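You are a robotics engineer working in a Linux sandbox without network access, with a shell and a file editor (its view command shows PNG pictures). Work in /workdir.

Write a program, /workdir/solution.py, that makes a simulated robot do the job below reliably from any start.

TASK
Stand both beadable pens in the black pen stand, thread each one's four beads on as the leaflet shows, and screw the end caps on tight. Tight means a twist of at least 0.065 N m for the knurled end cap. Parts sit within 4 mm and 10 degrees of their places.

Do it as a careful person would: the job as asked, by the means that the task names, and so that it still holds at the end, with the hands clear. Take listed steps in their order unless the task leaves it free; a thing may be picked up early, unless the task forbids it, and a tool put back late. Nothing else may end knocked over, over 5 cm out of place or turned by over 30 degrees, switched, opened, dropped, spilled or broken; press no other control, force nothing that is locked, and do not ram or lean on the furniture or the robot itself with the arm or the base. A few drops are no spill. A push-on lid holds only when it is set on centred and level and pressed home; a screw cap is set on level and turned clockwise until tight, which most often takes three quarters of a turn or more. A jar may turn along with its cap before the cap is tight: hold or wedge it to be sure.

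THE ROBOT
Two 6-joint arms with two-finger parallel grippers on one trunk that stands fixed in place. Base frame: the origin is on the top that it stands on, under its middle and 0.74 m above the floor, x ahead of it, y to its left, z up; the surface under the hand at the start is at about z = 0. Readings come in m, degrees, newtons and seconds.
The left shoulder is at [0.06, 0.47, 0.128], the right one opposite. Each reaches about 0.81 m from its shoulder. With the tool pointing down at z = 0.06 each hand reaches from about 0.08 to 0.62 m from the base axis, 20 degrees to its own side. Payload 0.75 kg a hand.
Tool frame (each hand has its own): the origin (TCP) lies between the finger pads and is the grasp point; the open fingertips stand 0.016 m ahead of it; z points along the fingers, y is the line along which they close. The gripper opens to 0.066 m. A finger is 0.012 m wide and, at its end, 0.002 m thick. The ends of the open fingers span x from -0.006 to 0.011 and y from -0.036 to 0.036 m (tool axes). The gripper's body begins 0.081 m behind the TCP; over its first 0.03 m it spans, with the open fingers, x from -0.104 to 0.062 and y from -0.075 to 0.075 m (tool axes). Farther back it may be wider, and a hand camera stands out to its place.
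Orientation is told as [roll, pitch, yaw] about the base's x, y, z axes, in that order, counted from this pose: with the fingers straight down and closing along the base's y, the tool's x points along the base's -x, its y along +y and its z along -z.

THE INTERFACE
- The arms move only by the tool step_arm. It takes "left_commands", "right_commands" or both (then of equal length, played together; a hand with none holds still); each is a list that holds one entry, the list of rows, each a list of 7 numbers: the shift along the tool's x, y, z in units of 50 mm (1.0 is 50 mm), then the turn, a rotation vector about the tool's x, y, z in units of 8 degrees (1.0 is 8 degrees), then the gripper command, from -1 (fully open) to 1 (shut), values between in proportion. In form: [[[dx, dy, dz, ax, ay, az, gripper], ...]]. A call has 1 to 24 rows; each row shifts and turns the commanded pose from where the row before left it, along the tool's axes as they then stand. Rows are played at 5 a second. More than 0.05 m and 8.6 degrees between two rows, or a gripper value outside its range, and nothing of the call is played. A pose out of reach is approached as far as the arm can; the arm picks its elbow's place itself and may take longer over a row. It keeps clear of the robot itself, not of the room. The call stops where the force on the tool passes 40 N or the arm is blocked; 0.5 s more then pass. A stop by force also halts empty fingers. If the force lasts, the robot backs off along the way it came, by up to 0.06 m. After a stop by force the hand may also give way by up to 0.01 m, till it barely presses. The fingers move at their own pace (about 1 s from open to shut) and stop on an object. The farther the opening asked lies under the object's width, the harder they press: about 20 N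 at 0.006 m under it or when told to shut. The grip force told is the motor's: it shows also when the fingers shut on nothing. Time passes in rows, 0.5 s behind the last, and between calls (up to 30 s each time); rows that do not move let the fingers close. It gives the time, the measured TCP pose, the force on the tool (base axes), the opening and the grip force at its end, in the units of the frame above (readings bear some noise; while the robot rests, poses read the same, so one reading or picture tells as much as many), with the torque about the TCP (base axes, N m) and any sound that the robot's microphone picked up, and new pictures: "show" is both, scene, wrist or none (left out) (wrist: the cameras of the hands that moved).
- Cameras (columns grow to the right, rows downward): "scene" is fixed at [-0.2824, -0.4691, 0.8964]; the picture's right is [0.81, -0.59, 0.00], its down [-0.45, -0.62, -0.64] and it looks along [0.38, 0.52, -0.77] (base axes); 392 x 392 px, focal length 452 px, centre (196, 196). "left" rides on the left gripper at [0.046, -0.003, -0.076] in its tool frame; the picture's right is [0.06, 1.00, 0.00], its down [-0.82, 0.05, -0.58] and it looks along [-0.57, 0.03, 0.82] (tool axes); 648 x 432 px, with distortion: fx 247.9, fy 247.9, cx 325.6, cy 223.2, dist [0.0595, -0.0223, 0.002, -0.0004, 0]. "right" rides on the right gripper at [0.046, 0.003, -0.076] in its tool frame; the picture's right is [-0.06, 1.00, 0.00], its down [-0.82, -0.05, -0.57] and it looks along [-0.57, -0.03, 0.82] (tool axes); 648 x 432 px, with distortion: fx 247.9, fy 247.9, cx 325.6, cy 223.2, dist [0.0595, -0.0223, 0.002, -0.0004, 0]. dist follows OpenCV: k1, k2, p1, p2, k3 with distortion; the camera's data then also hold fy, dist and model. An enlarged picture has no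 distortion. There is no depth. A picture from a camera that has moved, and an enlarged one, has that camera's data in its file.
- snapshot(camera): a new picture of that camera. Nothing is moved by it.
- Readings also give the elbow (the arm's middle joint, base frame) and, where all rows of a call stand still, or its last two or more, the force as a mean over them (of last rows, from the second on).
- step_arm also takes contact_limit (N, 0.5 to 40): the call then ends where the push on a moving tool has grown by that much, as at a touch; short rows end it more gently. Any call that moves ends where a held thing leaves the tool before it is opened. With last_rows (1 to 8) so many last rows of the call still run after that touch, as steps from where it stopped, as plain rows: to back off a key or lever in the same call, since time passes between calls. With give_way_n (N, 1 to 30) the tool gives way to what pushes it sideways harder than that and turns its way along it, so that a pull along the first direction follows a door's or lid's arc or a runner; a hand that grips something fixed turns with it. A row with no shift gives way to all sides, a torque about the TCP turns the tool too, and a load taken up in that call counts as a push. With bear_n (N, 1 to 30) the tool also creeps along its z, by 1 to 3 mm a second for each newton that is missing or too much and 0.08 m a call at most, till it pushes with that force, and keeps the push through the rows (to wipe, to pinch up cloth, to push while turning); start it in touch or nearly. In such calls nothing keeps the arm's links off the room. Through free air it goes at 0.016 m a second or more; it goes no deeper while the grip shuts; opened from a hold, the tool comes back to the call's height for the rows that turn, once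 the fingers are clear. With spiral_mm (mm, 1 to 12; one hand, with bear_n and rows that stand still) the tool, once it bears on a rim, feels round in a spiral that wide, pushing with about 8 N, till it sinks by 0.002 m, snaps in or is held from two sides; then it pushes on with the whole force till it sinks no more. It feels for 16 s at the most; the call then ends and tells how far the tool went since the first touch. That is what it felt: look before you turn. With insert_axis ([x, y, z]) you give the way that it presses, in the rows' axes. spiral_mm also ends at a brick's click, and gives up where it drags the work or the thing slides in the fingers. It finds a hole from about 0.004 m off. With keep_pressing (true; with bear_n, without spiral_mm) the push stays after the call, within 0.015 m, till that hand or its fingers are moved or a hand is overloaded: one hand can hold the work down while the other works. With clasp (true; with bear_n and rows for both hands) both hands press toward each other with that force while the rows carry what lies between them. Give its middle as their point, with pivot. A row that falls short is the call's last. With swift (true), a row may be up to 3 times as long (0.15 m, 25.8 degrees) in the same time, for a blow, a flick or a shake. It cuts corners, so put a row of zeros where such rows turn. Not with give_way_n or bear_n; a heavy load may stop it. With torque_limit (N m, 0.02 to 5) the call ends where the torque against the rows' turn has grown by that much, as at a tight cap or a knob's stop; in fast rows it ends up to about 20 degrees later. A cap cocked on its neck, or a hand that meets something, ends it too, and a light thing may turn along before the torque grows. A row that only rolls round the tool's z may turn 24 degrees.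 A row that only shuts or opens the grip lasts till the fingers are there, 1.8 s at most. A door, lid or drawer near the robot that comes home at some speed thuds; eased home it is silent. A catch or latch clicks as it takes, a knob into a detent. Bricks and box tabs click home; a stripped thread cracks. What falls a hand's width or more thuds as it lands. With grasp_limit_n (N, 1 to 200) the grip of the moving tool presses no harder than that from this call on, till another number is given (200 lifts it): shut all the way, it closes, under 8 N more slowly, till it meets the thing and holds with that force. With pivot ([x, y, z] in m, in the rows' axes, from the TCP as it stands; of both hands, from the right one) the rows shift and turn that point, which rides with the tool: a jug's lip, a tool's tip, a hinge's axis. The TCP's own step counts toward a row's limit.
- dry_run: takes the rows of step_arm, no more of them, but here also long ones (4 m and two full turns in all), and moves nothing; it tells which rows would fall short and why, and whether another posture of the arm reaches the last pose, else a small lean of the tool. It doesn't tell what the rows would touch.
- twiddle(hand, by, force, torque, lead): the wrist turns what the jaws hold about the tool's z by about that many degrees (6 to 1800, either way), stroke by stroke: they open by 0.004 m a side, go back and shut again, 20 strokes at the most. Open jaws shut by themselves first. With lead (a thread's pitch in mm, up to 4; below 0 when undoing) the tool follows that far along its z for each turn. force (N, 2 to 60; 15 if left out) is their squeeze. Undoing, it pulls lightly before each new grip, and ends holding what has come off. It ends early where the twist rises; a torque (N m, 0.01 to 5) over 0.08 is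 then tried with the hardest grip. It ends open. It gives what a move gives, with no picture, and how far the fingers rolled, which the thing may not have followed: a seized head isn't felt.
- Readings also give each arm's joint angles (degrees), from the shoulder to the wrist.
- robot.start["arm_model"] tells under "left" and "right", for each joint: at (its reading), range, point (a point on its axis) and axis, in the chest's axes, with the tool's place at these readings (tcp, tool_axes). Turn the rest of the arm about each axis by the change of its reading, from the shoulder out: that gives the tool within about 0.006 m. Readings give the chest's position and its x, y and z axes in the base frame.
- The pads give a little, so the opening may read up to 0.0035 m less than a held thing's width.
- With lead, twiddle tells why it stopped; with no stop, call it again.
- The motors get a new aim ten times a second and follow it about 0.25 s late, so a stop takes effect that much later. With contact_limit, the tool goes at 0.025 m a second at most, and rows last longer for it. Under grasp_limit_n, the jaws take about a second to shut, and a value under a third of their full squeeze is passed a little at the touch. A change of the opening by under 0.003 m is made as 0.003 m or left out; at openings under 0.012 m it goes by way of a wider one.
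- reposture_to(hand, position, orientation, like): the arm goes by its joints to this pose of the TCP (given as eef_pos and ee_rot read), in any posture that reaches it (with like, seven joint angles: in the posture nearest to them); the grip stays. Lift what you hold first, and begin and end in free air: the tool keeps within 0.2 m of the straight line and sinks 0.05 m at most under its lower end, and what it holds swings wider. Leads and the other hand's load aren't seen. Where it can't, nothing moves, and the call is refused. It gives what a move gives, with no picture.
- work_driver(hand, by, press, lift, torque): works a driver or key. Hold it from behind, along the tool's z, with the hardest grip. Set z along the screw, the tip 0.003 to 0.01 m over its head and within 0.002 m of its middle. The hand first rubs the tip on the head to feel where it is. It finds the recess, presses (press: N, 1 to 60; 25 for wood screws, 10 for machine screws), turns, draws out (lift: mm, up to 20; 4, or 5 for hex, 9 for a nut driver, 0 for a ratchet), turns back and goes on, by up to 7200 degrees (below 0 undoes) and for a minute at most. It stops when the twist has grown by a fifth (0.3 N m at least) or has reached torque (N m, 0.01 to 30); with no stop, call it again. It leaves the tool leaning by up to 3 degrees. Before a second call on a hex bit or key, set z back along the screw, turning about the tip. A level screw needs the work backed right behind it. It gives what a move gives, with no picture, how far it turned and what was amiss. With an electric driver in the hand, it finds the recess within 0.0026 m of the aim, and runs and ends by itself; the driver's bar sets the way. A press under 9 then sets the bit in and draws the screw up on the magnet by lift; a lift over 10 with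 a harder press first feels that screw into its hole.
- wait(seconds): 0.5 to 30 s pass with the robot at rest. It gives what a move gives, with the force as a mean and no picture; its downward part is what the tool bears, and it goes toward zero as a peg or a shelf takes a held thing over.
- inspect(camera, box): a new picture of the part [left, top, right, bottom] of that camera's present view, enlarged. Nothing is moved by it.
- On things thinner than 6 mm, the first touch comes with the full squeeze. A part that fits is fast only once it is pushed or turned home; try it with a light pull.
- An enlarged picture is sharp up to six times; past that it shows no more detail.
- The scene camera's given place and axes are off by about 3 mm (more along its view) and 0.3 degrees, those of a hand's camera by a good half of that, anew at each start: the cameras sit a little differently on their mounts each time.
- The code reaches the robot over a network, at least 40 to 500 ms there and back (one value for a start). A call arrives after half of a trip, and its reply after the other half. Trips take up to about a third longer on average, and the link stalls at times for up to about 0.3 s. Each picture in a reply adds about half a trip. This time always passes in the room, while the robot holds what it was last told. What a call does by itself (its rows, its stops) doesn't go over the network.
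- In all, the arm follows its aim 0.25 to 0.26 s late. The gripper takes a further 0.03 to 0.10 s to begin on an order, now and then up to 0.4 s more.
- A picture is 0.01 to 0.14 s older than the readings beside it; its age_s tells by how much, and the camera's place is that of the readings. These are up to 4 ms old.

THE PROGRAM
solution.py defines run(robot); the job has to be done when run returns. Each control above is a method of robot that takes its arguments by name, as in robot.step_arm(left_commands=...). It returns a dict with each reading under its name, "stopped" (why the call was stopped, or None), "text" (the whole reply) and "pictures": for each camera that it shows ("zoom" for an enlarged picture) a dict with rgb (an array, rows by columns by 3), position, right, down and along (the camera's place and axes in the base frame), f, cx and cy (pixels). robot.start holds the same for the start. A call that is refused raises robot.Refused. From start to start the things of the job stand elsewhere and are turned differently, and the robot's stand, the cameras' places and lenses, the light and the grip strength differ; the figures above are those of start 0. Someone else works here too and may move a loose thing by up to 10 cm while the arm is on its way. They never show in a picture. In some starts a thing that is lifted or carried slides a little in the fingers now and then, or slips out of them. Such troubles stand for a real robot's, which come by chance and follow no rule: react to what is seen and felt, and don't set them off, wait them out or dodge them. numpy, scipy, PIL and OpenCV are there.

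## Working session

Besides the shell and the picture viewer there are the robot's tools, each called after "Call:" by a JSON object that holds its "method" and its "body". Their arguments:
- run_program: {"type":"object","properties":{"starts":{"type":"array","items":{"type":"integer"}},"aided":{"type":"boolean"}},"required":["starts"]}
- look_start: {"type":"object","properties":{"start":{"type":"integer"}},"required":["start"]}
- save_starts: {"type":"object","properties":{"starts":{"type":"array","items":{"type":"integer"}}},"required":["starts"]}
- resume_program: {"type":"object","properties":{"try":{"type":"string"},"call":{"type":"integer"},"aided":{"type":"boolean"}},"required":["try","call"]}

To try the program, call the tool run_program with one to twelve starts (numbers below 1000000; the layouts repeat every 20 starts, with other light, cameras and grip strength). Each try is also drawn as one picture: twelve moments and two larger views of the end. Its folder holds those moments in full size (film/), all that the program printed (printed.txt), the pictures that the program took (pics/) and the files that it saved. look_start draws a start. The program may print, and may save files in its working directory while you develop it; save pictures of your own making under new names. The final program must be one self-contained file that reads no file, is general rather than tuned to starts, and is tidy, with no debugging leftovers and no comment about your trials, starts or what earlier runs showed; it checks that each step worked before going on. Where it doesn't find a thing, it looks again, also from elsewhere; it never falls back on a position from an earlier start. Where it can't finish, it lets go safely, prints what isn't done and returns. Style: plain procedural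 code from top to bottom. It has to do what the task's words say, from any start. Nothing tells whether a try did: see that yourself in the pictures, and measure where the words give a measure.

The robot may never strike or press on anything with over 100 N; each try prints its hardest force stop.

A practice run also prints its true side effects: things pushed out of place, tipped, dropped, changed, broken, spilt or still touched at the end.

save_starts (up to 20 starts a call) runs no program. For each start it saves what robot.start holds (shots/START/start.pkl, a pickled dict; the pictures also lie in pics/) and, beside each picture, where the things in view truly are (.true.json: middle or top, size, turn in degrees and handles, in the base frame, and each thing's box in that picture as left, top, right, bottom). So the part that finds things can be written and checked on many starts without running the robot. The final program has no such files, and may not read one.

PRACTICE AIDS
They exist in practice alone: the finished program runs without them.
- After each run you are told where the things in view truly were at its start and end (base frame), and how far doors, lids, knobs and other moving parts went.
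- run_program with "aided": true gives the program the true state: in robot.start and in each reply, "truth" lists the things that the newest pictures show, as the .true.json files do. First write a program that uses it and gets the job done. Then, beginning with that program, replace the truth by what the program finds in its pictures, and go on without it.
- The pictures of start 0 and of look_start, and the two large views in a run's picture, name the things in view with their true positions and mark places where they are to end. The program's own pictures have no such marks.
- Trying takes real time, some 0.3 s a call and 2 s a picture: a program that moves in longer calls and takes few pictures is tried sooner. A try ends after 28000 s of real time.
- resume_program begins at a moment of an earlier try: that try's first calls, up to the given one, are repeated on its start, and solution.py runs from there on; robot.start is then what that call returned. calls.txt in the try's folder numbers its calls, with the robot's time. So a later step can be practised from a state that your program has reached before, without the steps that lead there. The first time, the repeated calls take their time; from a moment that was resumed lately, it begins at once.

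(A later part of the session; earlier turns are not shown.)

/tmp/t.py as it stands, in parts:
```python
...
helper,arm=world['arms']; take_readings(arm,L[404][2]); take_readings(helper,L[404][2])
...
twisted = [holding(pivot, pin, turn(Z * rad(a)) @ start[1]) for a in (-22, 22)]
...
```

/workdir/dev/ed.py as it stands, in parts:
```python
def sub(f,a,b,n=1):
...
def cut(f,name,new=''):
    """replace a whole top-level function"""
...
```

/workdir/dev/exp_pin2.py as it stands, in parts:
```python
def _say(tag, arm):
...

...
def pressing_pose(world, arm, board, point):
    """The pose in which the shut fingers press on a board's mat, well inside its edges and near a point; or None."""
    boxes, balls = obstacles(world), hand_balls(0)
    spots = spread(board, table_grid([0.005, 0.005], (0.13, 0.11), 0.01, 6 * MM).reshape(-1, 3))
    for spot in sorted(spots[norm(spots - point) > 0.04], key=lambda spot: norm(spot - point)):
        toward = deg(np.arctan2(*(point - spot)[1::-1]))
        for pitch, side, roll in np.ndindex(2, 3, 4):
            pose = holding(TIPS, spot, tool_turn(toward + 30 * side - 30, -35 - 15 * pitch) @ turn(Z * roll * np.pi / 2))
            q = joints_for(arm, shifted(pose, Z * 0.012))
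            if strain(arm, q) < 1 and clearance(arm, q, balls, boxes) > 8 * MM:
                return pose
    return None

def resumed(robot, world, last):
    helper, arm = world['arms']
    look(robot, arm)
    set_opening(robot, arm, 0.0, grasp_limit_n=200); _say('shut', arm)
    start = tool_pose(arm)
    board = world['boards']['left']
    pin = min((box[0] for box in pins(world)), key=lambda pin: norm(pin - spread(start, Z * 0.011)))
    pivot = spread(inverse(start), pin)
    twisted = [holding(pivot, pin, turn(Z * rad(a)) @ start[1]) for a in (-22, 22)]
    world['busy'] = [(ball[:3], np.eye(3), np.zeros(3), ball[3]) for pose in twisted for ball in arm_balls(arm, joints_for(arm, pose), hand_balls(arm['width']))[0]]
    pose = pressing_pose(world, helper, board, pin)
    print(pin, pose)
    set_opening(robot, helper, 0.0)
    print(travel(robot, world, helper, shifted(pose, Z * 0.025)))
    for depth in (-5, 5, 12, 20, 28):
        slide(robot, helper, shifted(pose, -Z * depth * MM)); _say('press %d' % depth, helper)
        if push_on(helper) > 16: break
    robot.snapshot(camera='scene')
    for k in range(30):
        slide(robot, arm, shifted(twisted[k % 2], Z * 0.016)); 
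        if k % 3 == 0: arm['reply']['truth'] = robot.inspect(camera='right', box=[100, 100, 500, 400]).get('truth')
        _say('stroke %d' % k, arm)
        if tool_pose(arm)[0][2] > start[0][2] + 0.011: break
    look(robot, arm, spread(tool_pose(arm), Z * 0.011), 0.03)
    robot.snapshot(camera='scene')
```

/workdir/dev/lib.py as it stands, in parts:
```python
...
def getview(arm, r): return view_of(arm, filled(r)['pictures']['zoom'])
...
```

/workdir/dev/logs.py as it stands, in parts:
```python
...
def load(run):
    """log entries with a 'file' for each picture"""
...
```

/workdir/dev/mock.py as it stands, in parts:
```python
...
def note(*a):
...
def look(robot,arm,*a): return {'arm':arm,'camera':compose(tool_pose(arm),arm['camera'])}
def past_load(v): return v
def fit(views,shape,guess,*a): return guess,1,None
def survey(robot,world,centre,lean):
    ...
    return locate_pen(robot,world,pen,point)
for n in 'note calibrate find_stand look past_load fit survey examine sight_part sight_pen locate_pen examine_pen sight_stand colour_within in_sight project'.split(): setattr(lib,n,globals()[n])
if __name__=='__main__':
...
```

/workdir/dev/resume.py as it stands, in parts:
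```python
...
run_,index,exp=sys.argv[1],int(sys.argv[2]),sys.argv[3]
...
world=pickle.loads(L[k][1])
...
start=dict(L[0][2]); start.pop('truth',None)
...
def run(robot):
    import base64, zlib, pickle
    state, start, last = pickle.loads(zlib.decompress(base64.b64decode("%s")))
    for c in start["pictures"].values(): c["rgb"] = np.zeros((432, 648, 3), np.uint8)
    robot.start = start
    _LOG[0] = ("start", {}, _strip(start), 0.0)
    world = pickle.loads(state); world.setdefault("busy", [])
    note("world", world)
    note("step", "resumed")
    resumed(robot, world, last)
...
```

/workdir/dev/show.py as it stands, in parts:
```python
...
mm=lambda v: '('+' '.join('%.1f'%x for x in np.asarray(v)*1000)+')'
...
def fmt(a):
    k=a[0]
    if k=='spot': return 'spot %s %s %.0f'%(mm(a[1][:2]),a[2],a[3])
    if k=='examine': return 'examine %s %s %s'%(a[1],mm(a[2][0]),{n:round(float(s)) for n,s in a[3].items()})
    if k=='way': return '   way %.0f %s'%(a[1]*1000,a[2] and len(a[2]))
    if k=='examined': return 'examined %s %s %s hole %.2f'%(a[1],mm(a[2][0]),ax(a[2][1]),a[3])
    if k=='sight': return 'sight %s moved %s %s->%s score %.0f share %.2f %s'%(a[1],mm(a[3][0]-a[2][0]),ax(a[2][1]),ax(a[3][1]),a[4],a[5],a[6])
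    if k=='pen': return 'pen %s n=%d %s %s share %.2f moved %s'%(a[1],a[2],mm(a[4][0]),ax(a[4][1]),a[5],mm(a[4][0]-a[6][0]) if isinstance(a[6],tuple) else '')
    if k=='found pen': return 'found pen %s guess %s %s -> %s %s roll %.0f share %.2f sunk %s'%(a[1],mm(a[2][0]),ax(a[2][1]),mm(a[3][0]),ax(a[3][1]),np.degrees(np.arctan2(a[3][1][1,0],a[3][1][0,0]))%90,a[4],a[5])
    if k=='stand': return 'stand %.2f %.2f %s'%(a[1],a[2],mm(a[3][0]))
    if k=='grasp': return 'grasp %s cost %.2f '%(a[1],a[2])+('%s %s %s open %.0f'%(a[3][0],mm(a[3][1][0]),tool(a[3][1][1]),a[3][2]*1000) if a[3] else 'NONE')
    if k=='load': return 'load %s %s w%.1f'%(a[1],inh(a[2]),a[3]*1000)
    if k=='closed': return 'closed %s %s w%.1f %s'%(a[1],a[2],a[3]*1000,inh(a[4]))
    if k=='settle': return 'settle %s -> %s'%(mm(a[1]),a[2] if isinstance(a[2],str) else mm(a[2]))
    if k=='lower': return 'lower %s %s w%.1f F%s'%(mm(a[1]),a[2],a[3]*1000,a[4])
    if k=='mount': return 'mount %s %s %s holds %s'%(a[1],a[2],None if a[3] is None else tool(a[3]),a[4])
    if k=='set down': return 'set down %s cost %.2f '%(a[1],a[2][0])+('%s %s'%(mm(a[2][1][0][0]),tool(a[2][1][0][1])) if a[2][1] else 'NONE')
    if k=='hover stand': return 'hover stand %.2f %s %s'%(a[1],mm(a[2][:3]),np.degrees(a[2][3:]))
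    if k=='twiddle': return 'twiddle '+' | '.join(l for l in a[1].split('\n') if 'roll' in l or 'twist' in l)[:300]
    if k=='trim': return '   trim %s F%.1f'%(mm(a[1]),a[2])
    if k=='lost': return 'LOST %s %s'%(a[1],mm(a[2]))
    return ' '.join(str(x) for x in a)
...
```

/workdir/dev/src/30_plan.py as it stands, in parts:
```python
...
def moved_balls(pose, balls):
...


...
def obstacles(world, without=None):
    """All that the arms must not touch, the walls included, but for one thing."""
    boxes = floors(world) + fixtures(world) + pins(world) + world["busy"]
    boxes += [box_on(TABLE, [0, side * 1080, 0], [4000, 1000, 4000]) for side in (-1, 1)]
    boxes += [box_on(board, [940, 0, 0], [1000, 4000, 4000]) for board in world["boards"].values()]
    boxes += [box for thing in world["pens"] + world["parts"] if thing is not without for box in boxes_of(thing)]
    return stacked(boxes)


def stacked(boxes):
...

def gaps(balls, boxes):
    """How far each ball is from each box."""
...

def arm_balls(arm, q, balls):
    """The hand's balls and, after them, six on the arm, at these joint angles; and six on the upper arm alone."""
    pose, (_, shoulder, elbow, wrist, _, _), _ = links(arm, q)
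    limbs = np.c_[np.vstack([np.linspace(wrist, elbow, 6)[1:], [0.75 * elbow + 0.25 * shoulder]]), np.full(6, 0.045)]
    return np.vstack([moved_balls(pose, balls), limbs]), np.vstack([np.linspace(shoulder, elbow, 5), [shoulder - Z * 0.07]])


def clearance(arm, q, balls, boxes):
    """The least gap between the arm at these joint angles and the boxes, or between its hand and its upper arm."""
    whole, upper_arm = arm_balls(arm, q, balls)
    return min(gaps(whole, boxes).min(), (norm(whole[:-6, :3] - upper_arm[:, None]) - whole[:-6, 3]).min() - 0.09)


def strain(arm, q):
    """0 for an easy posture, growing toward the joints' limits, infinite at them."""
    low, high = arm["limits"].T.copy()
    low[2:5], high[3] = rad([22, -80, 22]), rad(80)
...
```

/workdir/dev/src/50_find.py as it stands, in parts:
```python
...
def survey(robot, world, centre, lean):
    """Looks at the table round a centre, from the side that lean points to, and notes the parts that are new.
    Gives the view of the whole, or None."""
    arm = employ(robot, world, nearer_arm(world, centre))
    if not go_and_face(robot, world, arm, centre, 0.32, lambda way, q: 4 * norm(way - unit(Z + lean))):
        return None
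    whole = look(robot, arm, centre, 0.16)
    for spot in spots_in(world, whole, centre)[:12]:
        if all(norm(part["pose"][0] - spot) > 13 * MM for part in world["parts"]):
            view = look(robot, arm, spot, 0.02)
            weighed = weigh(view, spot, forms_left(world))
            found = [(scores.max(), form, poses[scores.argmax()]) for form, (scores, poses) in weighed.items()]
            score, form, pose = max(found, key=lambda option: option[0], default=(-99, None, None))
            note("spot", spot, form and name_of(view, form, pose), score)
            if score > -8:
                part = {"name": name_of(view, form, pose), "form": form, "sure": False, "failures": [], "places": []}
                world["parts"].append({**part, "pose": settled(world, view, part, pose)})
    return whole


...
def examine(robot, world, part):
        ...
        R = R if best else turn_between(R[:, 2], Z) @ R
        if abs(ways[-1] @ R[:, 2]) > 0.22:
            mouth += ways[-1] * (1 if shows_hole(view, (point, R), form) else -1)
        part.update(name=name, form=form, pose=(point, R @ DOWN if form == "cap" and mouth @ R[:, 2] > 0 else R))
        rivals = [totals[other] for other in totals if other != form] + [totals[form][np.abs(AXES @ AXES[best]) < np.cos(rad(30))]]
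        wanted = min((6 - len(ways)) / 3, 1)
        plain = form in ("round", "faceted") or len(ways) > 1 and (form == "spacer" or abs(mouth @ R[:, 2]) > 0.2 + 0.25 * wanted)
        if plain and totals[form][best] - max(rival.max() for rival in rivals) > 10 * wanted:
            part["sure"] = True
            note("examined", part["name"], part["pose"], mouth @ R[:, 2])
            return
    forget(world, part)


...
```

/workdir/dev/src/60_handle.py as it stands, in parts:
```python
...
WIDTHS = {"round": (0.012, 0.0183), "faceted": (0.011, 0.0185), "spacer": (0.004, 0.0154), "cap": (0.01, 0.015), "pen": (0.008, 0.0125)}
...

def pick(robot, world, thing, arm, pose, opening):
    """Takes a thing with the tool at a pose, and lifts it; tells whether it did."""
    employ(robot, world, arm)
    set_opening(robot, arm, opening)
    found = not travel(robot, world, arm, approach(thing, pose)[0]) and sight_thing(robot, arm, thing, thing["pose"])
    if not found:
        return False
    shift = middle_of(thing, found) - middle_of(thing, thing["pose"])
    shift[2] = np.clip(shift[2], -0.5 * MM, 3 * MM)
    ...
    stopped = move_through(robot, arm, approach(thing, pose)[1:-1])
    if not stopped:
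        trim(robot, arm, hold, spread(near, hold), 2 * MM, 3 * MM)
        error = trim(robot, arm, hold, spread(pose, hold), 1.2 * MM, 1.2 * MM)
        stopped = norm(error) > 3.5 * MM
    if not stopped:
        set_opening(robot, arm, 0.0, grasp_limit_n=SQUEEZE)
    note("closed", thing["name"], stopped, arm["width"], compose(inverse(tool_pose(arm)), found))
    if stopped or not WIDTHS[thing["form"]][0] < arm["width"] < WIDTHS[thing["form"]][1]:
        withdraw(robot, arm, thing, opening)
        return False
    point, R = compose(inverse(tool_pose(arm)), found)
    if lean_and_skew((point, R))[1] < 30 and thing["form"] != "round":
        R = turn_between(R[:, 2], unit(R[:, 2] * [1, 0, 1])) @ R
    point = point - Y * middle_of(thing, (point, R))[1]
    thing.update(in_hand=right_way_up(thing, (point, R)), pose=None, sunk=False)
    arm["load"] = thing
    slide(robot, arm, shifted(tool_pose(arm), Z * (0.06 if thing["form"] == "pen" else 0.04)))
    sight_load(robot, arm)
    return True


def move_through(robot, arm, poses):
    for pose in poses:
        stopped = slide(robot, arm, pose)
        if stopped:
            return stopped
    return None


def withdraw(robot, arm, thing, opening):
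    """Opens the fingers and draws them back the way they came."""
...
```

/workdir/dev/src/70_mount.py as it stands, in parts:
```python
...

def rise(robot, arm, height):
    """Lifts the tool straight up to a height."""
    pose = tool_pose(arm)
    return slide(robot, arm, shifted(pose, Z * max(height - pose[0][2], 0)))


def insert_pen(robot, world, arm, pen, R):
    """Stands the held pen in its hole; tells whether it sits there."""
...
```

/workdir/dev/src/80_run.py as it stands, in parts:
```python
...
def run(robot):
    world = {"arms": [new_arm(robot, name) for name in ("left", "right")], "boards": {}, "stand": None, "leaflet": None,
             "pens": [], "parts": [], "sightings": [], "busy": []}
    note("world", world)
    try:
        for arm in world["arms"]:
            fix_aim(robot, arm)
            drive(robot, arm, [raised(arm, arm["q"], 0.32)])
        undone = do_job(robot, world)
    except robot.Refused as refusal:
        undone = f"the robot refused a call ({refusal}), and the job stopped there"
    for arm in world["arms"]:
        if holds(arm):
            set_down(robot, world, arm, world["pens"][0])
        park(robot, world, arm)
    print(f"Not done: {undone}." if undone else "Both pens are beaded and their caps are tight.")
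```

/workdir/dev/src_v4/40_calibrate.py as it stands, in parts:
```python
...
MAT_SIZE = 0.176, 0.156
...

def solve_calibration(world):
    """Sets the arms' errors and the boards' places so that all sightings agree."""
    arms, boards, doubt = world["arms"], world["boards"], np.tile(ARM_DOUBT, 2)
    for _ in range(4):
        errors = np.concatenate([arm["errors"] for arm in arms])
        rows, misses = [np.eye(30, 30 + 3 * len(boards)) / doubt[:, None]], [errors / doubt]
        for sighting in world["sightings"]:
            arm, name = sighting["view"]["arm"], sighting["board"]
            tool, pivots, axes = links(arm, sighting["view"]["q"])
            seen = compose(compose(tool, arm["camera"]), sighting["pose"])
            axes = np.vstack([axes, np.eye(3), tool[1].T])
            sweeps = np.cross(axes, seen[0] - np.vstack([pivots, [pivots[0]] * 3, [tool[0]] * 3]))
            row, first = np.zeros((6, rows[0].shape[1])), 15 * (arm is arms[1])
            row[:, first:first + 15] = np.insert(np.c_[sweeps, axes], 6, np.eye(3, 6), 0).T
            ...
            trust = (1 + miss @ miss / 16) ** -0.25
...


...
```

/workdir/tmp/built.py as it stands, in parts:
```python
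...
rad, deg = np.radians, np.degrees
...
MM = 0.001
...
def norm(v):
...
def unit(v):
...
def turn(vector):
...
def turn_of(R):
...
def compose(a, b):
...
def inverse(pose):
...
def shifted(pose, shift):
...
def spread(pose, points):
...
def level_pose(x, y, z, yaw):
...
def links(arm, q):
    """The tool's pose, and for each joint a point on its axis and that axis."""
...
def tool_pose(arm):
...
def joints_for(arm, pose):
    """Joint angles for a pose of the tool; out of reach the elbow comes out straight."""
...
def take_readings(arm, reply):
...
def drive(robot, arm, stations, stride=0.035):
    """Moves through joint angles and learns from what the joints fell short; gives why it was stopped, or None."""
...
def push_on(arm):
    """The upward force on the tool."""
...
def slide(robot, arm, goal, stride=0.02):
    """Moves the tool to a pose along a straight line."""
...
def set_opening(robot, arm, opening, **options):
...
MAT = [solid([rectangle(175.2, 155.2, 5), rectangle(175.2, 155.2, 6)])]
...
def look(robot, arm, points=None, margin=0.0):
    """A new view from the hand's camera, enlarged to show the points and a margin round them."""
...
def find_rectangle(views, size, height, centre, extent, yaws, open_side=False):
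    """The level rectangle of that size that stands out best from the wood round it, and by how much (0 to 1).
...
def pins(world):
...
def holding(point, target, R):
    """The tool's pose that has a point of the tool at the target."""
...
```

View /workdir/tmp/m.png

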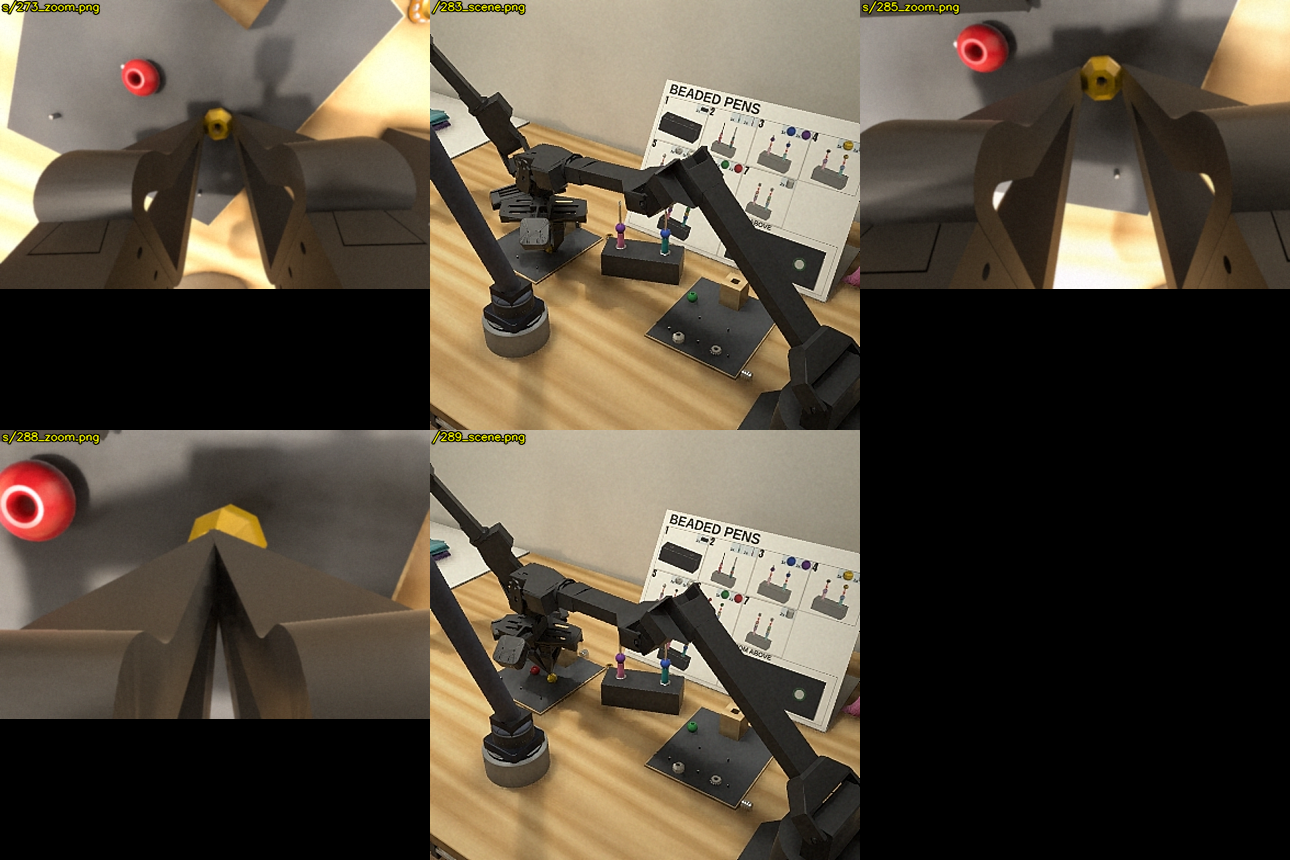

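```bash
cd /workdir/dev; python3 - <<'EOF'
s=open('exp_pin2.py').read()
s=s.replace("    robot.snapshot(camera='scene')\n","")
a=s.index('    for k in range(30):'); b=s.index('    look(robot, arm, spread(tool_pose(arm), Z * 0.011), 0.03)')
s=s[:a]+'''    for k in range(14):
        slide(robot, arm, shifted(twisted[k % 2], start[1][:, 1] * (0.008 + 0.002 * k) + Z * 0.002))
        arm['reply']['truth'] = robot.inspect(camera='right', box=[200, 100, 450, 260]).get('truth')
        _say('stroke %d' % k, arm)
        if arm['reply']['stopped'] or (tool_pose(arm)[0] - start[0]) @ start[1][:, 1] > 0.018: break
'''+s[b:]
open('exp_pin3.py','w').write(s)
EOF
python3 resume.py 027_start10 405 exp_pin3.py
```

```text
resume try 027_start10 call 232 ('step', 'yellow', 'teal') 345.1
```

Call:
{"method": "resume_program", "body": {"try": "027_start10", "call": 232, "aided": true}}

```text
start 10: the program ran to its end; ended at 384 s after 28 calls; force stops 0; side effects: pen left board is still touched; bead yellow is still touched; picture: runs/032_start10/film.png
truly, at the start (base frame, m): black pen stand middle [0.246, -0.069, 0.024], turned 112.0 degrees; pink beadable pen middle [0.258, 0.135, 0.078], turned -90.0 degrees; purple round bead middle [0.303, -0.279, 0.008], turned 24.0 degrees; white faceted bead middle [0.127, -0.218, 0.013], turned 93.0 degrees; red round bead middle [0.234, 0.094, 0.014], turned 177.0 degrees; teal beadable pen middle [0.258, -0.245, 0.078], turned -90.0 degrees; blue round bead middle [0.173, 0.045, 0.008], turned -6.0 degrees; yellow faceted bead middle [0.193, 0.103, 0.013], turned -158.0 degrees; silver spacer bead middle [0.138, -0.277, 0.01], turned 1.0 degrees; green round bead middle [0.221, -0.187, 0.014],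 turned 179.0 degrees; knurled end cap middle [0.289, 0.122, 0.013], turned -172.0 degrees; knurled end cap middle [0.122, -0.337, 0.007], turned 179.0 degrees; pink t-shirt middle [0.462, -0.511, 0.026], its own corners (two of the hem, then the upper outer ends) [[0.48, -0.518, 0.001], [0.446, -0.46, 0.001], [0.424, -0.424, 0.005], [0.529, -0.584, 0.001]], the middle of its top edge [0.461, -0.396, 0.001], 24% lying open; bead board middle [0.2, -0.245, 0.025], turned -90.0 degrees; beaded pens leaflet middle [0.443, -0.163, 0.133], turned -90.0 degrees; folded teal t-shirt middle [0.397, 0.828, 0.031], turned -90.0 degrees
truly, at the end (base frame, m): black pen stand middle [0.246, -0.069, 0.024], turned 112.0 degrees; pink beadable pen middle [0.231, -0.032, 0.076], turned -159.0 degrees; purple round bead middle [0.231, -0.032, 0.089], turned -82.0 degrees; gold spacer bead middle [0.305, 0.044, 0.004], turned -67.0 degrees; white faceted bead middle [0.126, -0.218, 0.013], turned 93.0 degrees; red round bead middle [0.201, 0.13, 0.014], turned 173.0 degrees; teal beadable pen middle [0.261, -0.106, 0.076], turned -69.0 degrees; blue round bead middle [0.261, -0.105, 0.089], turned -52.0 degrees; yellow faceted bead middle [0.197, 0.084, 0.013], turned 171.0 degrees; silver spacer bead middle [0.137, -0.277, 0.01], turned 1.0 degrees; green round bead middle [0.22, -0.187, 0.014], turned 179.0 degrees; knurled end cap middle [0.304, 0.11, 0.007], turned -96.0 degrees; knurled end cap middle [0.122, -0.337, 0.007], turned 179.0 degrees; bead board middle [0.207, 0.116, 0.025], turned -90.0 degrees; bead board middle [0.199, -0.245, 0.025], turned -90.0 degrees; beaded pens leaflet middle [0.443, -0.163, 0.133], turned -90.0 degrees
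shut [187.3 103.1  24.5] [-0.5, 1.1, 4.2] [-0.03, -0.02, 0.01] w 16.2 L [0.5, -0.4, -0.2]  ('yel', 193, 105, 13, -161.0, 3) ('bea', 202, 137, 25, -93.0, 0)
[0.19 0.11 0.01] (array([0.21, 0.15, 0.02]), array([[ 0.31,  0.87, -0.37],
       [ 0.56, -0.48, -0.67],
       [-0.77,  0.  , -0.64]]))
None
press -5 [213.8 153.   23.4] [1.4, 0.6, 0.4] [0.01, 0.02, -0.03] w 0.0 L [1.4, 0.6, 0.4]  ('yel', 193, 106, 13, -161.0, 3) ('bea', 202, 137, 25, -93.0, 0)
press 5 [214.5 149.   22.4] [-0.2, 0.8, 15.8] [-0.09, -0.01, -0.03] w 0.0 L [-0.2, 0.8, 15.8]  ('yel', 193, 106, 13, -161.0, 3) ('bea', 202, 137, 25, -93.0, 0)
press 12 [214.1 145.9  22.4] [-2.1, 1.5, 23.2] [-0.14, 0.03, -0.02] w 0.0 L [-2.1, 1.5, 23.2]  ('yel', 193, 106, 13, -161.0, 3) ('bea', 202, 137, 25, -93.0, 0)
stroke 0 [182.3 102.4  24.9] [-1.2, -0.2, -1.4] [0.27, -0.05, 0.16] w 16.5 L [-0.9, 0.6, 23.3]  ('yel', 189, 103, 13, 171.0, 1) ('bea', 202, 135, 25, -93.0, 0)
stroke 1 [188.2  98.8  26.1] [0.2, 8.2, -1.4] [0.05, -0.03, -0.01] w 15.9 L [-2.1, 2.1, 24.8]  ('yel', 193, 104, 13, -147.0, 1) ('bea', 201, 134, 25, -94.0, 0)
stroke 2 [182.3  97.7  27.3] [-1.5, -0.3, -2.1] [0.03, -0.01, 0.12] w 16.5 L [-1.3, 0.7, 23.8]  ('yel', 191, 99, 13, 172.0, 3) ('bea', 202, 130, 25, -93.0, 0)
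stroke 3 [190.9  95.3  26.5] [0.6, 9.2, -0.8] [0.05, 0.05, -0.03] w 15.9 L [-1.3, 0.3, 23.2]  ('yel', 195, 99, 13, -146.0, 1) ('bea', 203, 129, 25, -92.0, 0)
stroke 4 [186.6  94.3  27.5] [-5.0, 0.0, -1.6] [0.05, -0.58, 0.05] w 16.5 L [-0.2, 0.9, 22.5]  ('yel', 193, 94, 13, 171.0, 5) ('bea', 204, 126, 25, -92.0, 0)
stroke 5 [193.5  92.2  25.5] [-0.2, 10.9, -2.1] [0.02, 0.07, -0.07] w 15.9 L [0.0, 0.2, 23.6]  ('yel', 197, 95, 13, -146.0, 1) ('bea', 204, 125, 25, -92.0, 0)
stroke 6 [190.   89.2  27.1] [-0.1, -2.5, -0.4] [0.19, 0.35, 0.06] w 16.5 L [-1.2, -0.1, 21.3]  ('yel', 195, 89, 13, 170.0, 5) ('bea', 206, 121, 25, -91.0, 0)
stroke 7 [197.2  89.   26.7] [0.9, 12.9, -2.5] [0.02, 0.04, -0.19] w 15.9 L [-0.8, 0.4, 22.7]  ('yel', 199, 90, 13, -148.0, 1) ('bea', 206, 121, 25, -91.0, 0)
stroke 8 [194.8  85.2  27.8] [-2.0, -2.5, 0.7] [0.06, -0.1, 0.24] w 16.8 L [-1.4, -0.4, 22.3]  ('yel', 197, 84, 13, 171.0, 4) ('bea', 207, 116, 25, -90.0, 0)
```

```bash
cd /workdir/dev; python3 - <<'EOF'
s=open('exp_pin3.py').read()
s=s.replace("key=lambda spot: norm(spot - point)):","key=lambda spot: norm(spot - point) + 3 * norm(unit(spot - point) + np.array([0.5, -0.86, 0])) * 0.05):")
s=s.replace("(-5, 5, 12, 20, 28)","(-5, 5, 12, 18)").replace("        if push_on(helper) > 16: break\n","")
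a=s.index('    for k in range(14):'); b=s.index("        arm['reply']['truth']")
s=s[:a]+'''    way = np.array([0.5, -0.86, 0])
    for k in range(12):
        pull = min(0.008 * (k + 1), 0.032)
        if k < 4: slide(robot, helper, shifted(pose, -Z * 0.018 - way * pull * 0.7))
        slide(robot, arm, shifted(twisted[k % 2], way * pull))
'''+s[b:]
open('exp_pin4.py','w').write(s)
EOF
python3 resume.py 027_start10 405 exp_pin4.py; sed -i 's/exp_pin2/exp_pin4/' /tmp/t.py; python3 /tmp/t.py
```

```text
resume try 027_start10 call 232 ('step', 'yellow', 'teal') 345.1
[188.17 107.92   6.  ] (array([148.09, 163.86,   6.  ]), array([ 0.7 , -0.32, -0.64]), array([-104.26,    8.98,  143.32,   74.69,   49.34, -142.76])) 0.06573004999999998
```

Call:
{"method": "resume_program", "body": {"try": "027_start10", "call": 232, "aided": true}}

```text
start 10: the program ran to its end; ended at 383 s after 25 calls; force stops 1, the hardest at 42 N; side effects: pen left board is still touched; bead yellow is still touched; picture: runs/033_start10/film.png
truly, at the start (base frame, m): black pen stand middle [0.246, -0.069, 0.024], turned 112.0 degrees; pink beadable pen middle [0.258, 0.135, 0.078], turned -90.0 degrees; purple round bead middle [0.303, -0.279, 0.008], turned 24.0 degrees; white faceted bead middle [0.127, -0.218, 0.013], turned 93.0 degrees; red round bead middle [0.234, 0.094, 0.014], turned 177.0 degrees; teal beadable pen middle [0.258, -0.245, 0.078], turned -90.0 degrees; blue round bead middle [0.173, 0.045, 0.008], turned -6.0 degrees; yellow faceted bead middle [0.193, 0.103, 0.013], turned -158.0 degrees; silver spacer bead middle [0.138, -0.277, 0.01], turned 1.0 degrees; green round bead middle [0.221, -0.187, 0.014], turned 179.0 degrees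; knurled end cap middle [0.289, 0.122, 0.013], turned -172.0 degrees; knurled end cap middle [0.122, -0.337, 0.007], turned 179.0 degrees; pink t-shirt middle [0.462, -0.511, 0.026], its own corners (two of the hem, then the upper outer ends) [[0.48, -0.518, 0.001], [0.446, -0.46, 0.001], [0.424, -0.424, 0.005], [0.529, -0.584, 0.001]], the middle of its top edge [0.461, -0.396, 0.001], 24% lying open; bead board middle [0.2, -0.245, 0.025], turned -90.0 degrees; beaded pens leaflet middle [0.443, -0.163, 0.133], turned -90.0 degrees; folded teal t-shirt middle [0.397, 0.828, 0.031], turned -90.0 degrees
truly, at the end (base frame, m): black pen stand middle [0.246, -0.069, 0.024], turned 112.0 degrees; pink beadable pen middle [0.231, -0.032, 0.076], turned -159.0 degrees; purple round bead middle [0.231, -0.032, 0.089], turned -82.0 degrees; gold spacer bead middle [0.297, 0.046, 0.004], turned -73.0 degrees; white faceted bead middle [0.126, -0.218, 0.013], turned 93.0 degrees; red round bead middle [0.193, 0.137, 0.014], turned 164.0 degrees; teal beadable pen middle [0.261, -0.106, 0.076], turned -69.0 degrees; blue round bead middle [0.261, -0.105, 0.089], turned -52.0 degrees; yellow faceted bead middle [0.191, 0.091, 0.013], turned -147.0 degrees; silver spacer bead middle [0.137, -0.277, 0.01], turned 1.0 degrees; green round bead middle [0.22, -0.187, 0.014], turned 179.0 degrees; knurled end cap middle [0.287, 0.097, 0.013], turned -178.0 degrees; knurled end cap middle [0.122, -0.337, 0.007], turned 179.0 degrees; bead board middle [0.2, 0.122, 0.025], turned -97.0 degrees; bead board middle [0.199, -0.245, 0.025], turned -90.0 degrees; beaded pens leaflet middle [0.443, -0.163, 0.133], turned -90.0 degrees
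shut [187.3 103.1  24.5] [-0.5, 1.1, 4.2] [-0.03, -0.02, 0.01] w 16.2 L [0.5, -0.4, -0.2]  ('yel', 193, 105, 13, -161.0, 3) ('bea', 202, 137, 25, -93.0, 0)
[0.19 0.11 0.01] (array([0.14, 0.17, 0.02]), array([[-0.59,  0.41,  0.7 ],
       [ 0.27,  0.91, -0.32],
       [-0.77,  0.  , -0.64]]))
None
press -5 [137.5 167.3  23.9] [0.4, -0.2, 1.8] [0.01, -0.03, 0.02] w 0.0 L [0.4, -0.2, 1.8]  ('yel', 193, 106, 13, -161.0, 3) ('bea', 202, 137, 25, -93.0, 0)
press 5 [139.4 162.8  22.1] [0.6, -0.1, 17.6] [-0.04, -0.1, 0.01] w 0.0 L [0.6, -0.1, 17.6]  ('yel', 193, 106, 13, -161.0, 3) ('bea', 202, 137, 25, -93.0, 0)
press 12 [140.3 159.5  21.8] [-0.2, 1.5, 26.8] [-0.08, -0.09, -0.01] w 0.0 L [-0.2, 1.5, 26.8]  ('yel', 193, 106, 13, -161.0, 3) ('bea', 202, 137, 25, -93.0, 0)
press 18 [141.1 155.9  21.5] [0.6, 1.2, 37.0] [-0.14, -0.16, 0.0] w 0.0 L [0.6, 1.2, 37.0]  ('yel', 193, 106, 13, -161.0, 3) ('bea', 202, 137, 25, -93.0, 0)
stroke 0 [182.5 103.9  24.3] [0.1, 5.1, -1.1] [0.15, 0.05, 0.01] w 15.9 L [0.5, -1.0, 34.5]  ('yel', 189, 105, 13, 173.0, 1) ('bea', 202, 137, 25, -94.0, 0)
stroke 1 [188.6  97.7  24.8] [1.0, 15.8, -0.2] [0.07, -0.05, 0.03] w 15.9 L [-0.5, -0.7, 35.0]  ('yel', 193, 103, 13, -146.0, 1) ('bea', 201, 134, 25, -94.0, 0)
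stroke 2 [177.3  93.5  26.5] [-3.8, 6.2, -3.6] [0.23, 0.11, 0.24] w 15.9 L [-0.2, -2.3, 38.2]  ('yel', 187, 95, 13, 176.0, 3) ('bea', 200, 127, 25, -96.0, 0)
stroke 3 [185.4  83.6  27.2] [0.1, -1.8, -1.5] [0.02, 0.0, -0.03] w 15.9 L [0.0, -0.6, 1.5] stopped in row 6 (left hand): the force on the too ('yel', 191, 91, 13, -147.0, 1) ('bea', 200, 122, 25, -97.0, 0)
```

```bash
cd /workdir/dev; python3 - <<'EOF'
s=open('exp_pin4.py').read()
a=s.index('TIPS =')
s=s[:a]+'''def resumed(robot, world, last):
    helper, arm = world['arms']
    set_opening(robot, arm, 0.0, grasp_limit_n=200)
    start = tool_pose(arm)
    pin = min((box[0] for box in pins(world)), key=lambda pin: norm(pin - spread(start, Z * 0.011)))
    pivot = spread(inverse(start), pin)
    way = np.array([0.45, -0.89, 0])
    def at(a, down, out): return joints_for(arm, holding(pivot, pin - Z * down * MM + way * out * MM, turn(Z * rad(a)) @ start[1]))
    for cycle in range(10):
        drive(robot, arm, [at(0, 22, 0)] + [at(30 * (-1) ** k, 22, 8 + 1.5 * k) for k in range(10)] + [at(0, 22, 22)])
        _say('pressed', arm)
        if arm['reply']['stopped']: break
        drive(robot, arm, [at(0, 0, 12), at(0, 0, 0)])
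        arm['reply']['truth'] = T = robot.inspect(camera='right', box=[200, 100, 450, 260]).get('truth')
        y = [t for t in T if 'yellow' in t['name']][0]; b = [t for t in T if 'board' in t['name'] and t['centre'][1] > -0.1][0]
        pin_ = np.array(b['centre']) + turn(Z * rad(b['yaw'] + 90)) @ [-0.01, -0.026, 0]
        print('  off %.1f' % (norm((y['centre'] - pin_)[:2]) * 1000), y['tilt'], b['centre'], b['yaw'])
    slide(robot, arm, shifted(tool_pose(arm), Z * 0.015))
    arm['reply']['truth'] = robot.inspect(camera='right', box=[200, 100, 450, 260]).get('truth'); _say('lifted', arm)
'''
open('exp_pin5.py','w').write(s)
EOF
python3 resume.py 027_start10 405 exp_pin5.py
```

```text
resume try 027_start10 call 232 ('step', 'yellow', 'teal') 345.1
```

Call:
{"method": "resume_program", "body": {"try": "027_start10", "call": 232, "aided": true}}

```text
start 10: the program ran to its end; ended at 366 s after 7 calls; force stops 0; side effects: none; picture: runs/034_start10/film.png
truly, at the start (base frame, m): black pen stand middle [0.246, -0.069, 0.024], turned 112.0 degrees; pink beadable pen middle [0.258, 0.135, 0.078], turned -90.0 degrees; purple round bead middle [0.303, -0.279, 0.008], turned 24.0 degrees; white faceted bead middle [0.127, -0.218, 0.013], turned 93.0 degrees; red round bead middle [0.234, 0.094, 0.014], turned 177.0 degrees; teal beadable pen middle [0.258, -0.245, 0.078], turned -90.0 degrees; blue round bead middle [0.173, 0.045, 0.008], turned -6.0 degrees; yellow faceted bead middle [0.193, 0.103, 0.013], turned -158.0 degrees; silver spacer bead middle [0.138, -0.277, 0.01], turned 1.0 degrees; green round bead middle [0.221, -0.187, 0.014], turned 179.0 degrees; knurled end cap middle [0.289, 0.122, 0.013], turned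 -172.0 degrees; knurled end cap middle [0.122, -0.337, 0.007], turned 179.0 degrees; pink t-shirt middle [0.462, -0.511, 0.026], its own corners (two of the hem, then the upper outer ends) [[0.48, -0.518, 0.001], [0.446, -0.46, 0.001], [0.424, -0.424, 0.005], [0.529, -0.584, 0.001]], the middle of its top edge [0.461, -0.396, 0.001], 24% lying open; bead board middle [0.2, -0.245, 0.025], turned -90.0 degrees; beaded pens leaflet middle [0.443, -0.163, 0.133], turned -90.0 degrees; folded teal t-shirt middle [0.397, 0.828, 0.031], turned -90.0 degrees
truly, at the end (base frame, m): black pen stand middle [0.246, -0.069, 0.024], turned 112.0 degrees; pink beadable pen middle [0.231, -0.032, 0.076], turned -159.0 degrees; purple round bead middle [0.231, -0.032, 0.089], turned -82.0 degrees; gold spacer bead middle [0.297, 0.046, 0.004], turned -73.0 degrees; white faceted bead middle [0.126, -0.218, 0.013], turned 93.0 degrees; red round bead middle [0.201, 0.135, 0.014], turned 163.0 degrees; teal beadable pen middle [0.261, -0.106, 0.076], turned -69.0 degrees; blue round bead middle [0.261, -0.105, 0.089], turned -52.0 degrees; yellow faceted bead middle [0.19, 0.09, 0.013], turned -138.0 degrees; silver spacer bead middle [0.137, -0.277, 0.01], turned 1.0 degrees; green round bead middle [0.22, -0.187, 0.014], turned 179.0 degrees; knurled end cap middle [0.305, 0.114, 0.007], turned -97.0 degrees; knurled end cap middle [0.122, -0.337, 0.007], turned 179.0 degrees; bead board middle [0.2, 0.119, 0.025], turned -98.0 degrees; bead board middle [0.199, -0.245, 0.025], turned -90.0 degrees; beaded pens leaflet middle [0.443, -0.163, 0.133], turned -90.0 degrees
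pressed [204.4  90.3  23.6] [-0.4, -3.8, -0.2] [0.01, -0.02, 0.01] w 0.0 L [0.6, 0.1, 0.0] stopped in row 6 (right hand): the held thing left ('yel', 190, 90, 13, -143.0, 1) ('bea', 200, 119, 25, -98.0, 0)
lifted [205.   95.1  52.6] [-0.3, 0.5, -1.6] [0.02, -0.03, -0.06] w 0.0 L [1.2, 0.7, 0.9]  ('yel', 190, 90, 13, -138.0, 1) ('bea', 200, 119, 25, -98.0, 0)
```

```bash
cd /workdir/dev; cat > /tmp/e5.py <<'EOF'
from ed import *
# undo the two-hand scaffolding
cut('30_plan.py','arm_balls','')
cut('30_plan.py','clearance','''
def clearance(arm, q, balls, boxes):
    """The least gap between the arm at these joint angles and the boxes, or between its hand and its upper arm."""
    pose, (_, shoulder, elbow, wrist, _, _), _ = links(arm, q)
    hand = moved_balls(pose, balls)
    limbs = np.c_[np.vstack([np.linspace(wrist, elbow, 6)[1:], [0.75 * elbow + 0.25 * shoulder]]), np.full(6, 0.045)]
    upper_arm = np.vstack([np.linspace(shoulder, elbow, 5), [shoulder - Z * 0.07]])
    return min(gaps(np.vstack([hand, limbs]), boxes).min(), (norm(hand[:, :3] - upper_arm[:, None]) - hand[:, 3]).min() - 0.09)
''')
sub('30_plan.py',' + world["busy"]','')
sub('80_run.py',', "busy": []','')
sub('40_calibrate.py','''def solve_calibration(world):''','''def follow_board(world, view, point, extent=0.0):
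    """Sets the pose of the board by a point anew, if the view shows it about where it was or within an extent of that.
    Gives where the view shows the mat's spot under the point, or None."""
    name, board = min(world["boards"].items(), key=lambda item: norm(item[1][0] - point))
    guess, score = board, 1
    if extent:
        guess, score = find_rectangle([view], MAT_SIZE, 6 * MM, board[0], (extent, extent), rad(np.arange(-30, 31, 3)))
    pose, share, _ = fit([view], MAT, guess if score > 0.35 else board, [4 * MM] * 3 + [0.02] * 3, 8 * MM)
    note("board", name, board, pose, share, score)
    if share < 0.6:
        return None
    world["boards"][name] = level_pose(*pose[0][:2], 0, turn_of(pose[1])[2])
    return spread(pose, spread(inverse(board), point * [1, 1, 0]))


def solve_calibration(world):''')
sub('50_find.py','''    whole = look(robot, arm, centre, 0.16)
''','''    whole = look(robot, arm, centre, 0.16)
    follow_board(world, whole, centre, 0.16)
''')
sub('50_find.py','''            part["sure"] = True
            note("examined"''','''            part["sure"] = True
            follow_board(world, look(robot, arm), point)
            note("examined"''')
sub('60_handle.py','''def pick(robot, world, thing, arm, pose, opening):''','''def lifts_alone(robot, world, arm, point):
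    """Lifts what the fingers hold at a point a little, and tells whether the board stayed down. If it didn't, as when
    one of its pins is caught, the hand goes down again."""
    if gaps(np.r_[point, 9 * MM][None], stacked(pins(world))).min() > 6 * MM:
        return True
    start, before = tool_pose(arm), follow_board(world, look(robot, arm), point)
    slide(robot, arm, shifted(start, Z * 0.016))
    boards = dict(world["boards"])
    after = follow_board(world, look(robot, arm), point)
    note("lift", before, after)
    if before is None or after is not None and after[2] < before[2] + 6 * MM:
        return True
    world["boards"] = boards
    slide(robot, arm, start)
    return False


def pick(robot, world, thing, arm, pose, opening):''')
sub('60_handle.py','''    if stopped or not WIDTHS[thing["form"]][0] < arm["width"] < WIDTHS[thing["form"]][1]:
        withdraw(robot, arm, thing, opening)
        return False
    point, R = compose(inverse(tool_pose(arm)), found)
''','''    (point, R), (narrowest, widest) = compose(inverse(tool_pose(arm)), found), WIDTHS[thing["form"]]
    if stopped or not narrowest < arm["width"] < widest or not lifts_alone(robot, world, arm, found[0]):
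        withdraw(robot, arm, thing, opening)
        return False
''')
sub('60_handle.py','''    slide(robot, arm, shifted(tool_pose(arm), Z * (0.06 if thing["form"] == "pen" else 0.04)))''','''    rise(robot, arm, pose[0][2] + (0.06 if thing["form"] == "pen" else 0.04))''')
cut('70_mount.py','rise','')
sub('60_handle.py','''def move_through(robot, arm, poses):''','''def rise(robot, arm, height):
    """Lifts the tool straight up to a height."""
    pose = tool_pose(arm)
    return slide(robot, arm, shifted(pose, Z * max(height - pose[0][2], 0)))


def move_through(robot, arm, poses):''')
EOF
python3 - <<'EOF'
import sys; sys.path.insert(0,'/workdir/dev')
exec(open('/tmp/e5.py').read())
s=open('/workdir/dev/show.py').read()
s=s.replace("    if k=='way':","    if k=='board': return 'board %s moved %s turned %s share %.2f score %.2f'%(a[1],mm(a[3][0]-a[2][0]),np.degrees(Rotation.from_matrix(a[3][1]@a[2][1].T).as_rotvec()).round(1),a[4],a[5])\n    if k=='lift': return 'lift %s %s'%tuple(None if v is None else mm(v) for v in a[1:])\n    if k=='way':")
open('/workdir/dev/show.py','w').write(s)
s=open('/workdir/dev/mock.py').read()
s=s.replace("def past_load(v): return v","def past_load(v): return v\ndef follow_board(w,v,p,e=0): return p*[1,1,0]").replace("'note calibrate","'follow_board note calibrate")
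open('/workdir/dev/mock.py','w').write(s)
EOF
sed -i 's/; world.setdefault("busy", \[\])//' resume.py; sh build.sh; export OPENBLAS_NUM_THREADS=1; python3 mock.py 0 1
cat > an_board.py <<'EOF'
from rb import *
import lib,show,sys
lib.note=lambda *a: print('  ',show.fmt(a))
for run in sys.argv[1:]:
    L=load(run); print(run); arms=None
    worlds=[(i,e[1]) for i,e in enumerate(L) if e[0]=='state']; last=L[0][2]; n=0
    for i,e in enumerate(L):
        if e[2] and 'left_eef_pos' in e[2]: last=e[2]
        if e[0]=='inspect' and e[1]['box'][2]-e[1]['box'][0]>330 and i>worlds[0][0]-40 and n<12:
            world=pickle.loads(([w for k,w in worlds if k<=i] or [worlds[0][1]])[-1]); arm=[a for a in world['arms'] if a['name']==e[1]['camera']][0]
            take_readings(arm,last); v=getview(arm,e[2]); p,R=v['camera']; c=p-R[:,2]*p[2]/R[2,2]
            if p[2]>.2: print(i,(c*1000).round(),end=''); follow_board(world,v,c,.16); n+=1
EOF
python3 an_board.py 027_start17 027_start6
```

```text
unused [] lines 1891
seed 0 [0.3  0.14 0.  ] Both pens are beaded and their caps are tight.
   t 624 calls 492 cpu 16 picks 13 staged ['green'] spun [1135, 1143] worst -0.3    trim (2.7 -2.0 1.0) F0.0
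027_start17
74 [300. 195.   0.]   board left moved (0.1 0.3 -0.1) turned [-0.  0. -0.] share 0.95 score 0.81
161 [ 297. -268.    0.]   board right moved (-0.6 1.8 0.4) turned [ 0.1 -0.   0.3] share 0.75 score 0.36
163 [-61. -89.   0.]   board right moved (0.3 -0.9 0.5) turned [ 0. -0.  0.] share 1.00 score 0.27
166 [530.  55.   0.]   board left moved (0.0 -1.0 -0.3) turned [-0.8  0.2  0.2] share 0.84 score 0.27
196 [278.  53.   0.]   board left moved (-1.6 0.2 -0.2) turned [ 0.  -0.  -0.1] share 0.75 score 0.11
225 [313. 263.   0.]   board left moved (0.6 -1.5 -0.5) turned [ 0.2 -0.1  0.2] share 0.70 score 0.37
227 [-53.  90.   0.]   board left moved (0.6 -0.6 0.6) turned [ 0.1 -0.3  0.3] share 0.64 score 0.17
230 [551. -56.   0.]   board right moved (-0.1 -0.2 -0.0) turned [-0.2 -0.1 -0.1] share 0.87 score 0.25
415 [223. -20.   0.]   board right moved (-0.3 -0.2 0.0) turned [-0.1 -0.1 -0. ] share 1.00 score 0.34
423 [  83. -174.    0.]   board right moved (-1.1 -0.6 -0.4) turned [-0. -0. -0.] share 1.00 score 0.28
796 [257. -76.   0.]   board right moved (44.5 21.1 0.0) turned [-0.1  0.   3.9] share 0.97 score 0.50
1109 [ 205. -194.    0.]   board right moved (44.2 20.8 0.6) turned [ 0.  -0.1  3.9] share 0.93 score 0.63
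027_start6
77 [305. 200.   0.]   board left moved (-0.2 -0.4 0.3) turned [0.4 0.  0.1] share 0.96 score 0.80
127 [281. -54.   0.]   board right moved (0.0 0.0 0.0) turned [0. 0. 0.] share 0.00 score 0.10
160 [ 396. -235.    0.]   board right moved (0.6 2.3 -0.1) turned [-0.6  0.2 -0. ] share 0.70 score 0.39
162 [515. 156.   0.]   board left moved (-2.0 -1.9 1.3) turned [ 0.6  0.  -0.4] share 0.88 score 0.35
164 [  -4. -184.    0.]   board right moved (1.6 2.7 0.4) turned [-0.3 -0.1  0.1] share 0.76 score 0.45
193 [276.  41.   0.]   board left moved (0.0 0.0 0.0) turned [0. 0. 0.] share 0.00 score 0.10
222 [399. 214.   0.]   board left moved (-1.3 0.3 -2.2) turned [0.1 0.  0.3] share 0.67 score 0.37
224 [ 516. -171.    0.]   board right moved (-0.1 0.9 1.1) turned [-0.4  0.2 -0.3] share 0.92 score 0.35
226 [ -2. 172.   0.]   board left moved (-2.3 -0.4 0.6) turned [ 0.4 -0.4  0.4] share 0.79 score 0.50
599 [ 324. -115.    0.]   board right moved (0.2 0.8 0.4) turned [-0.5  0.4 -0.1] share 0.95 score 0.66
887 [ 380. -155.    0.]   board right moved (0.0 0.5 1.1) turned [-0.3  0.5 -0. ] share 0.93 score 0.52
1403 [230. -11.   0.]   board right moved (-0.1 1.9 -0.6) turned [-0.1 -0.1 -0.1] share 0.72 score 0.22
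```

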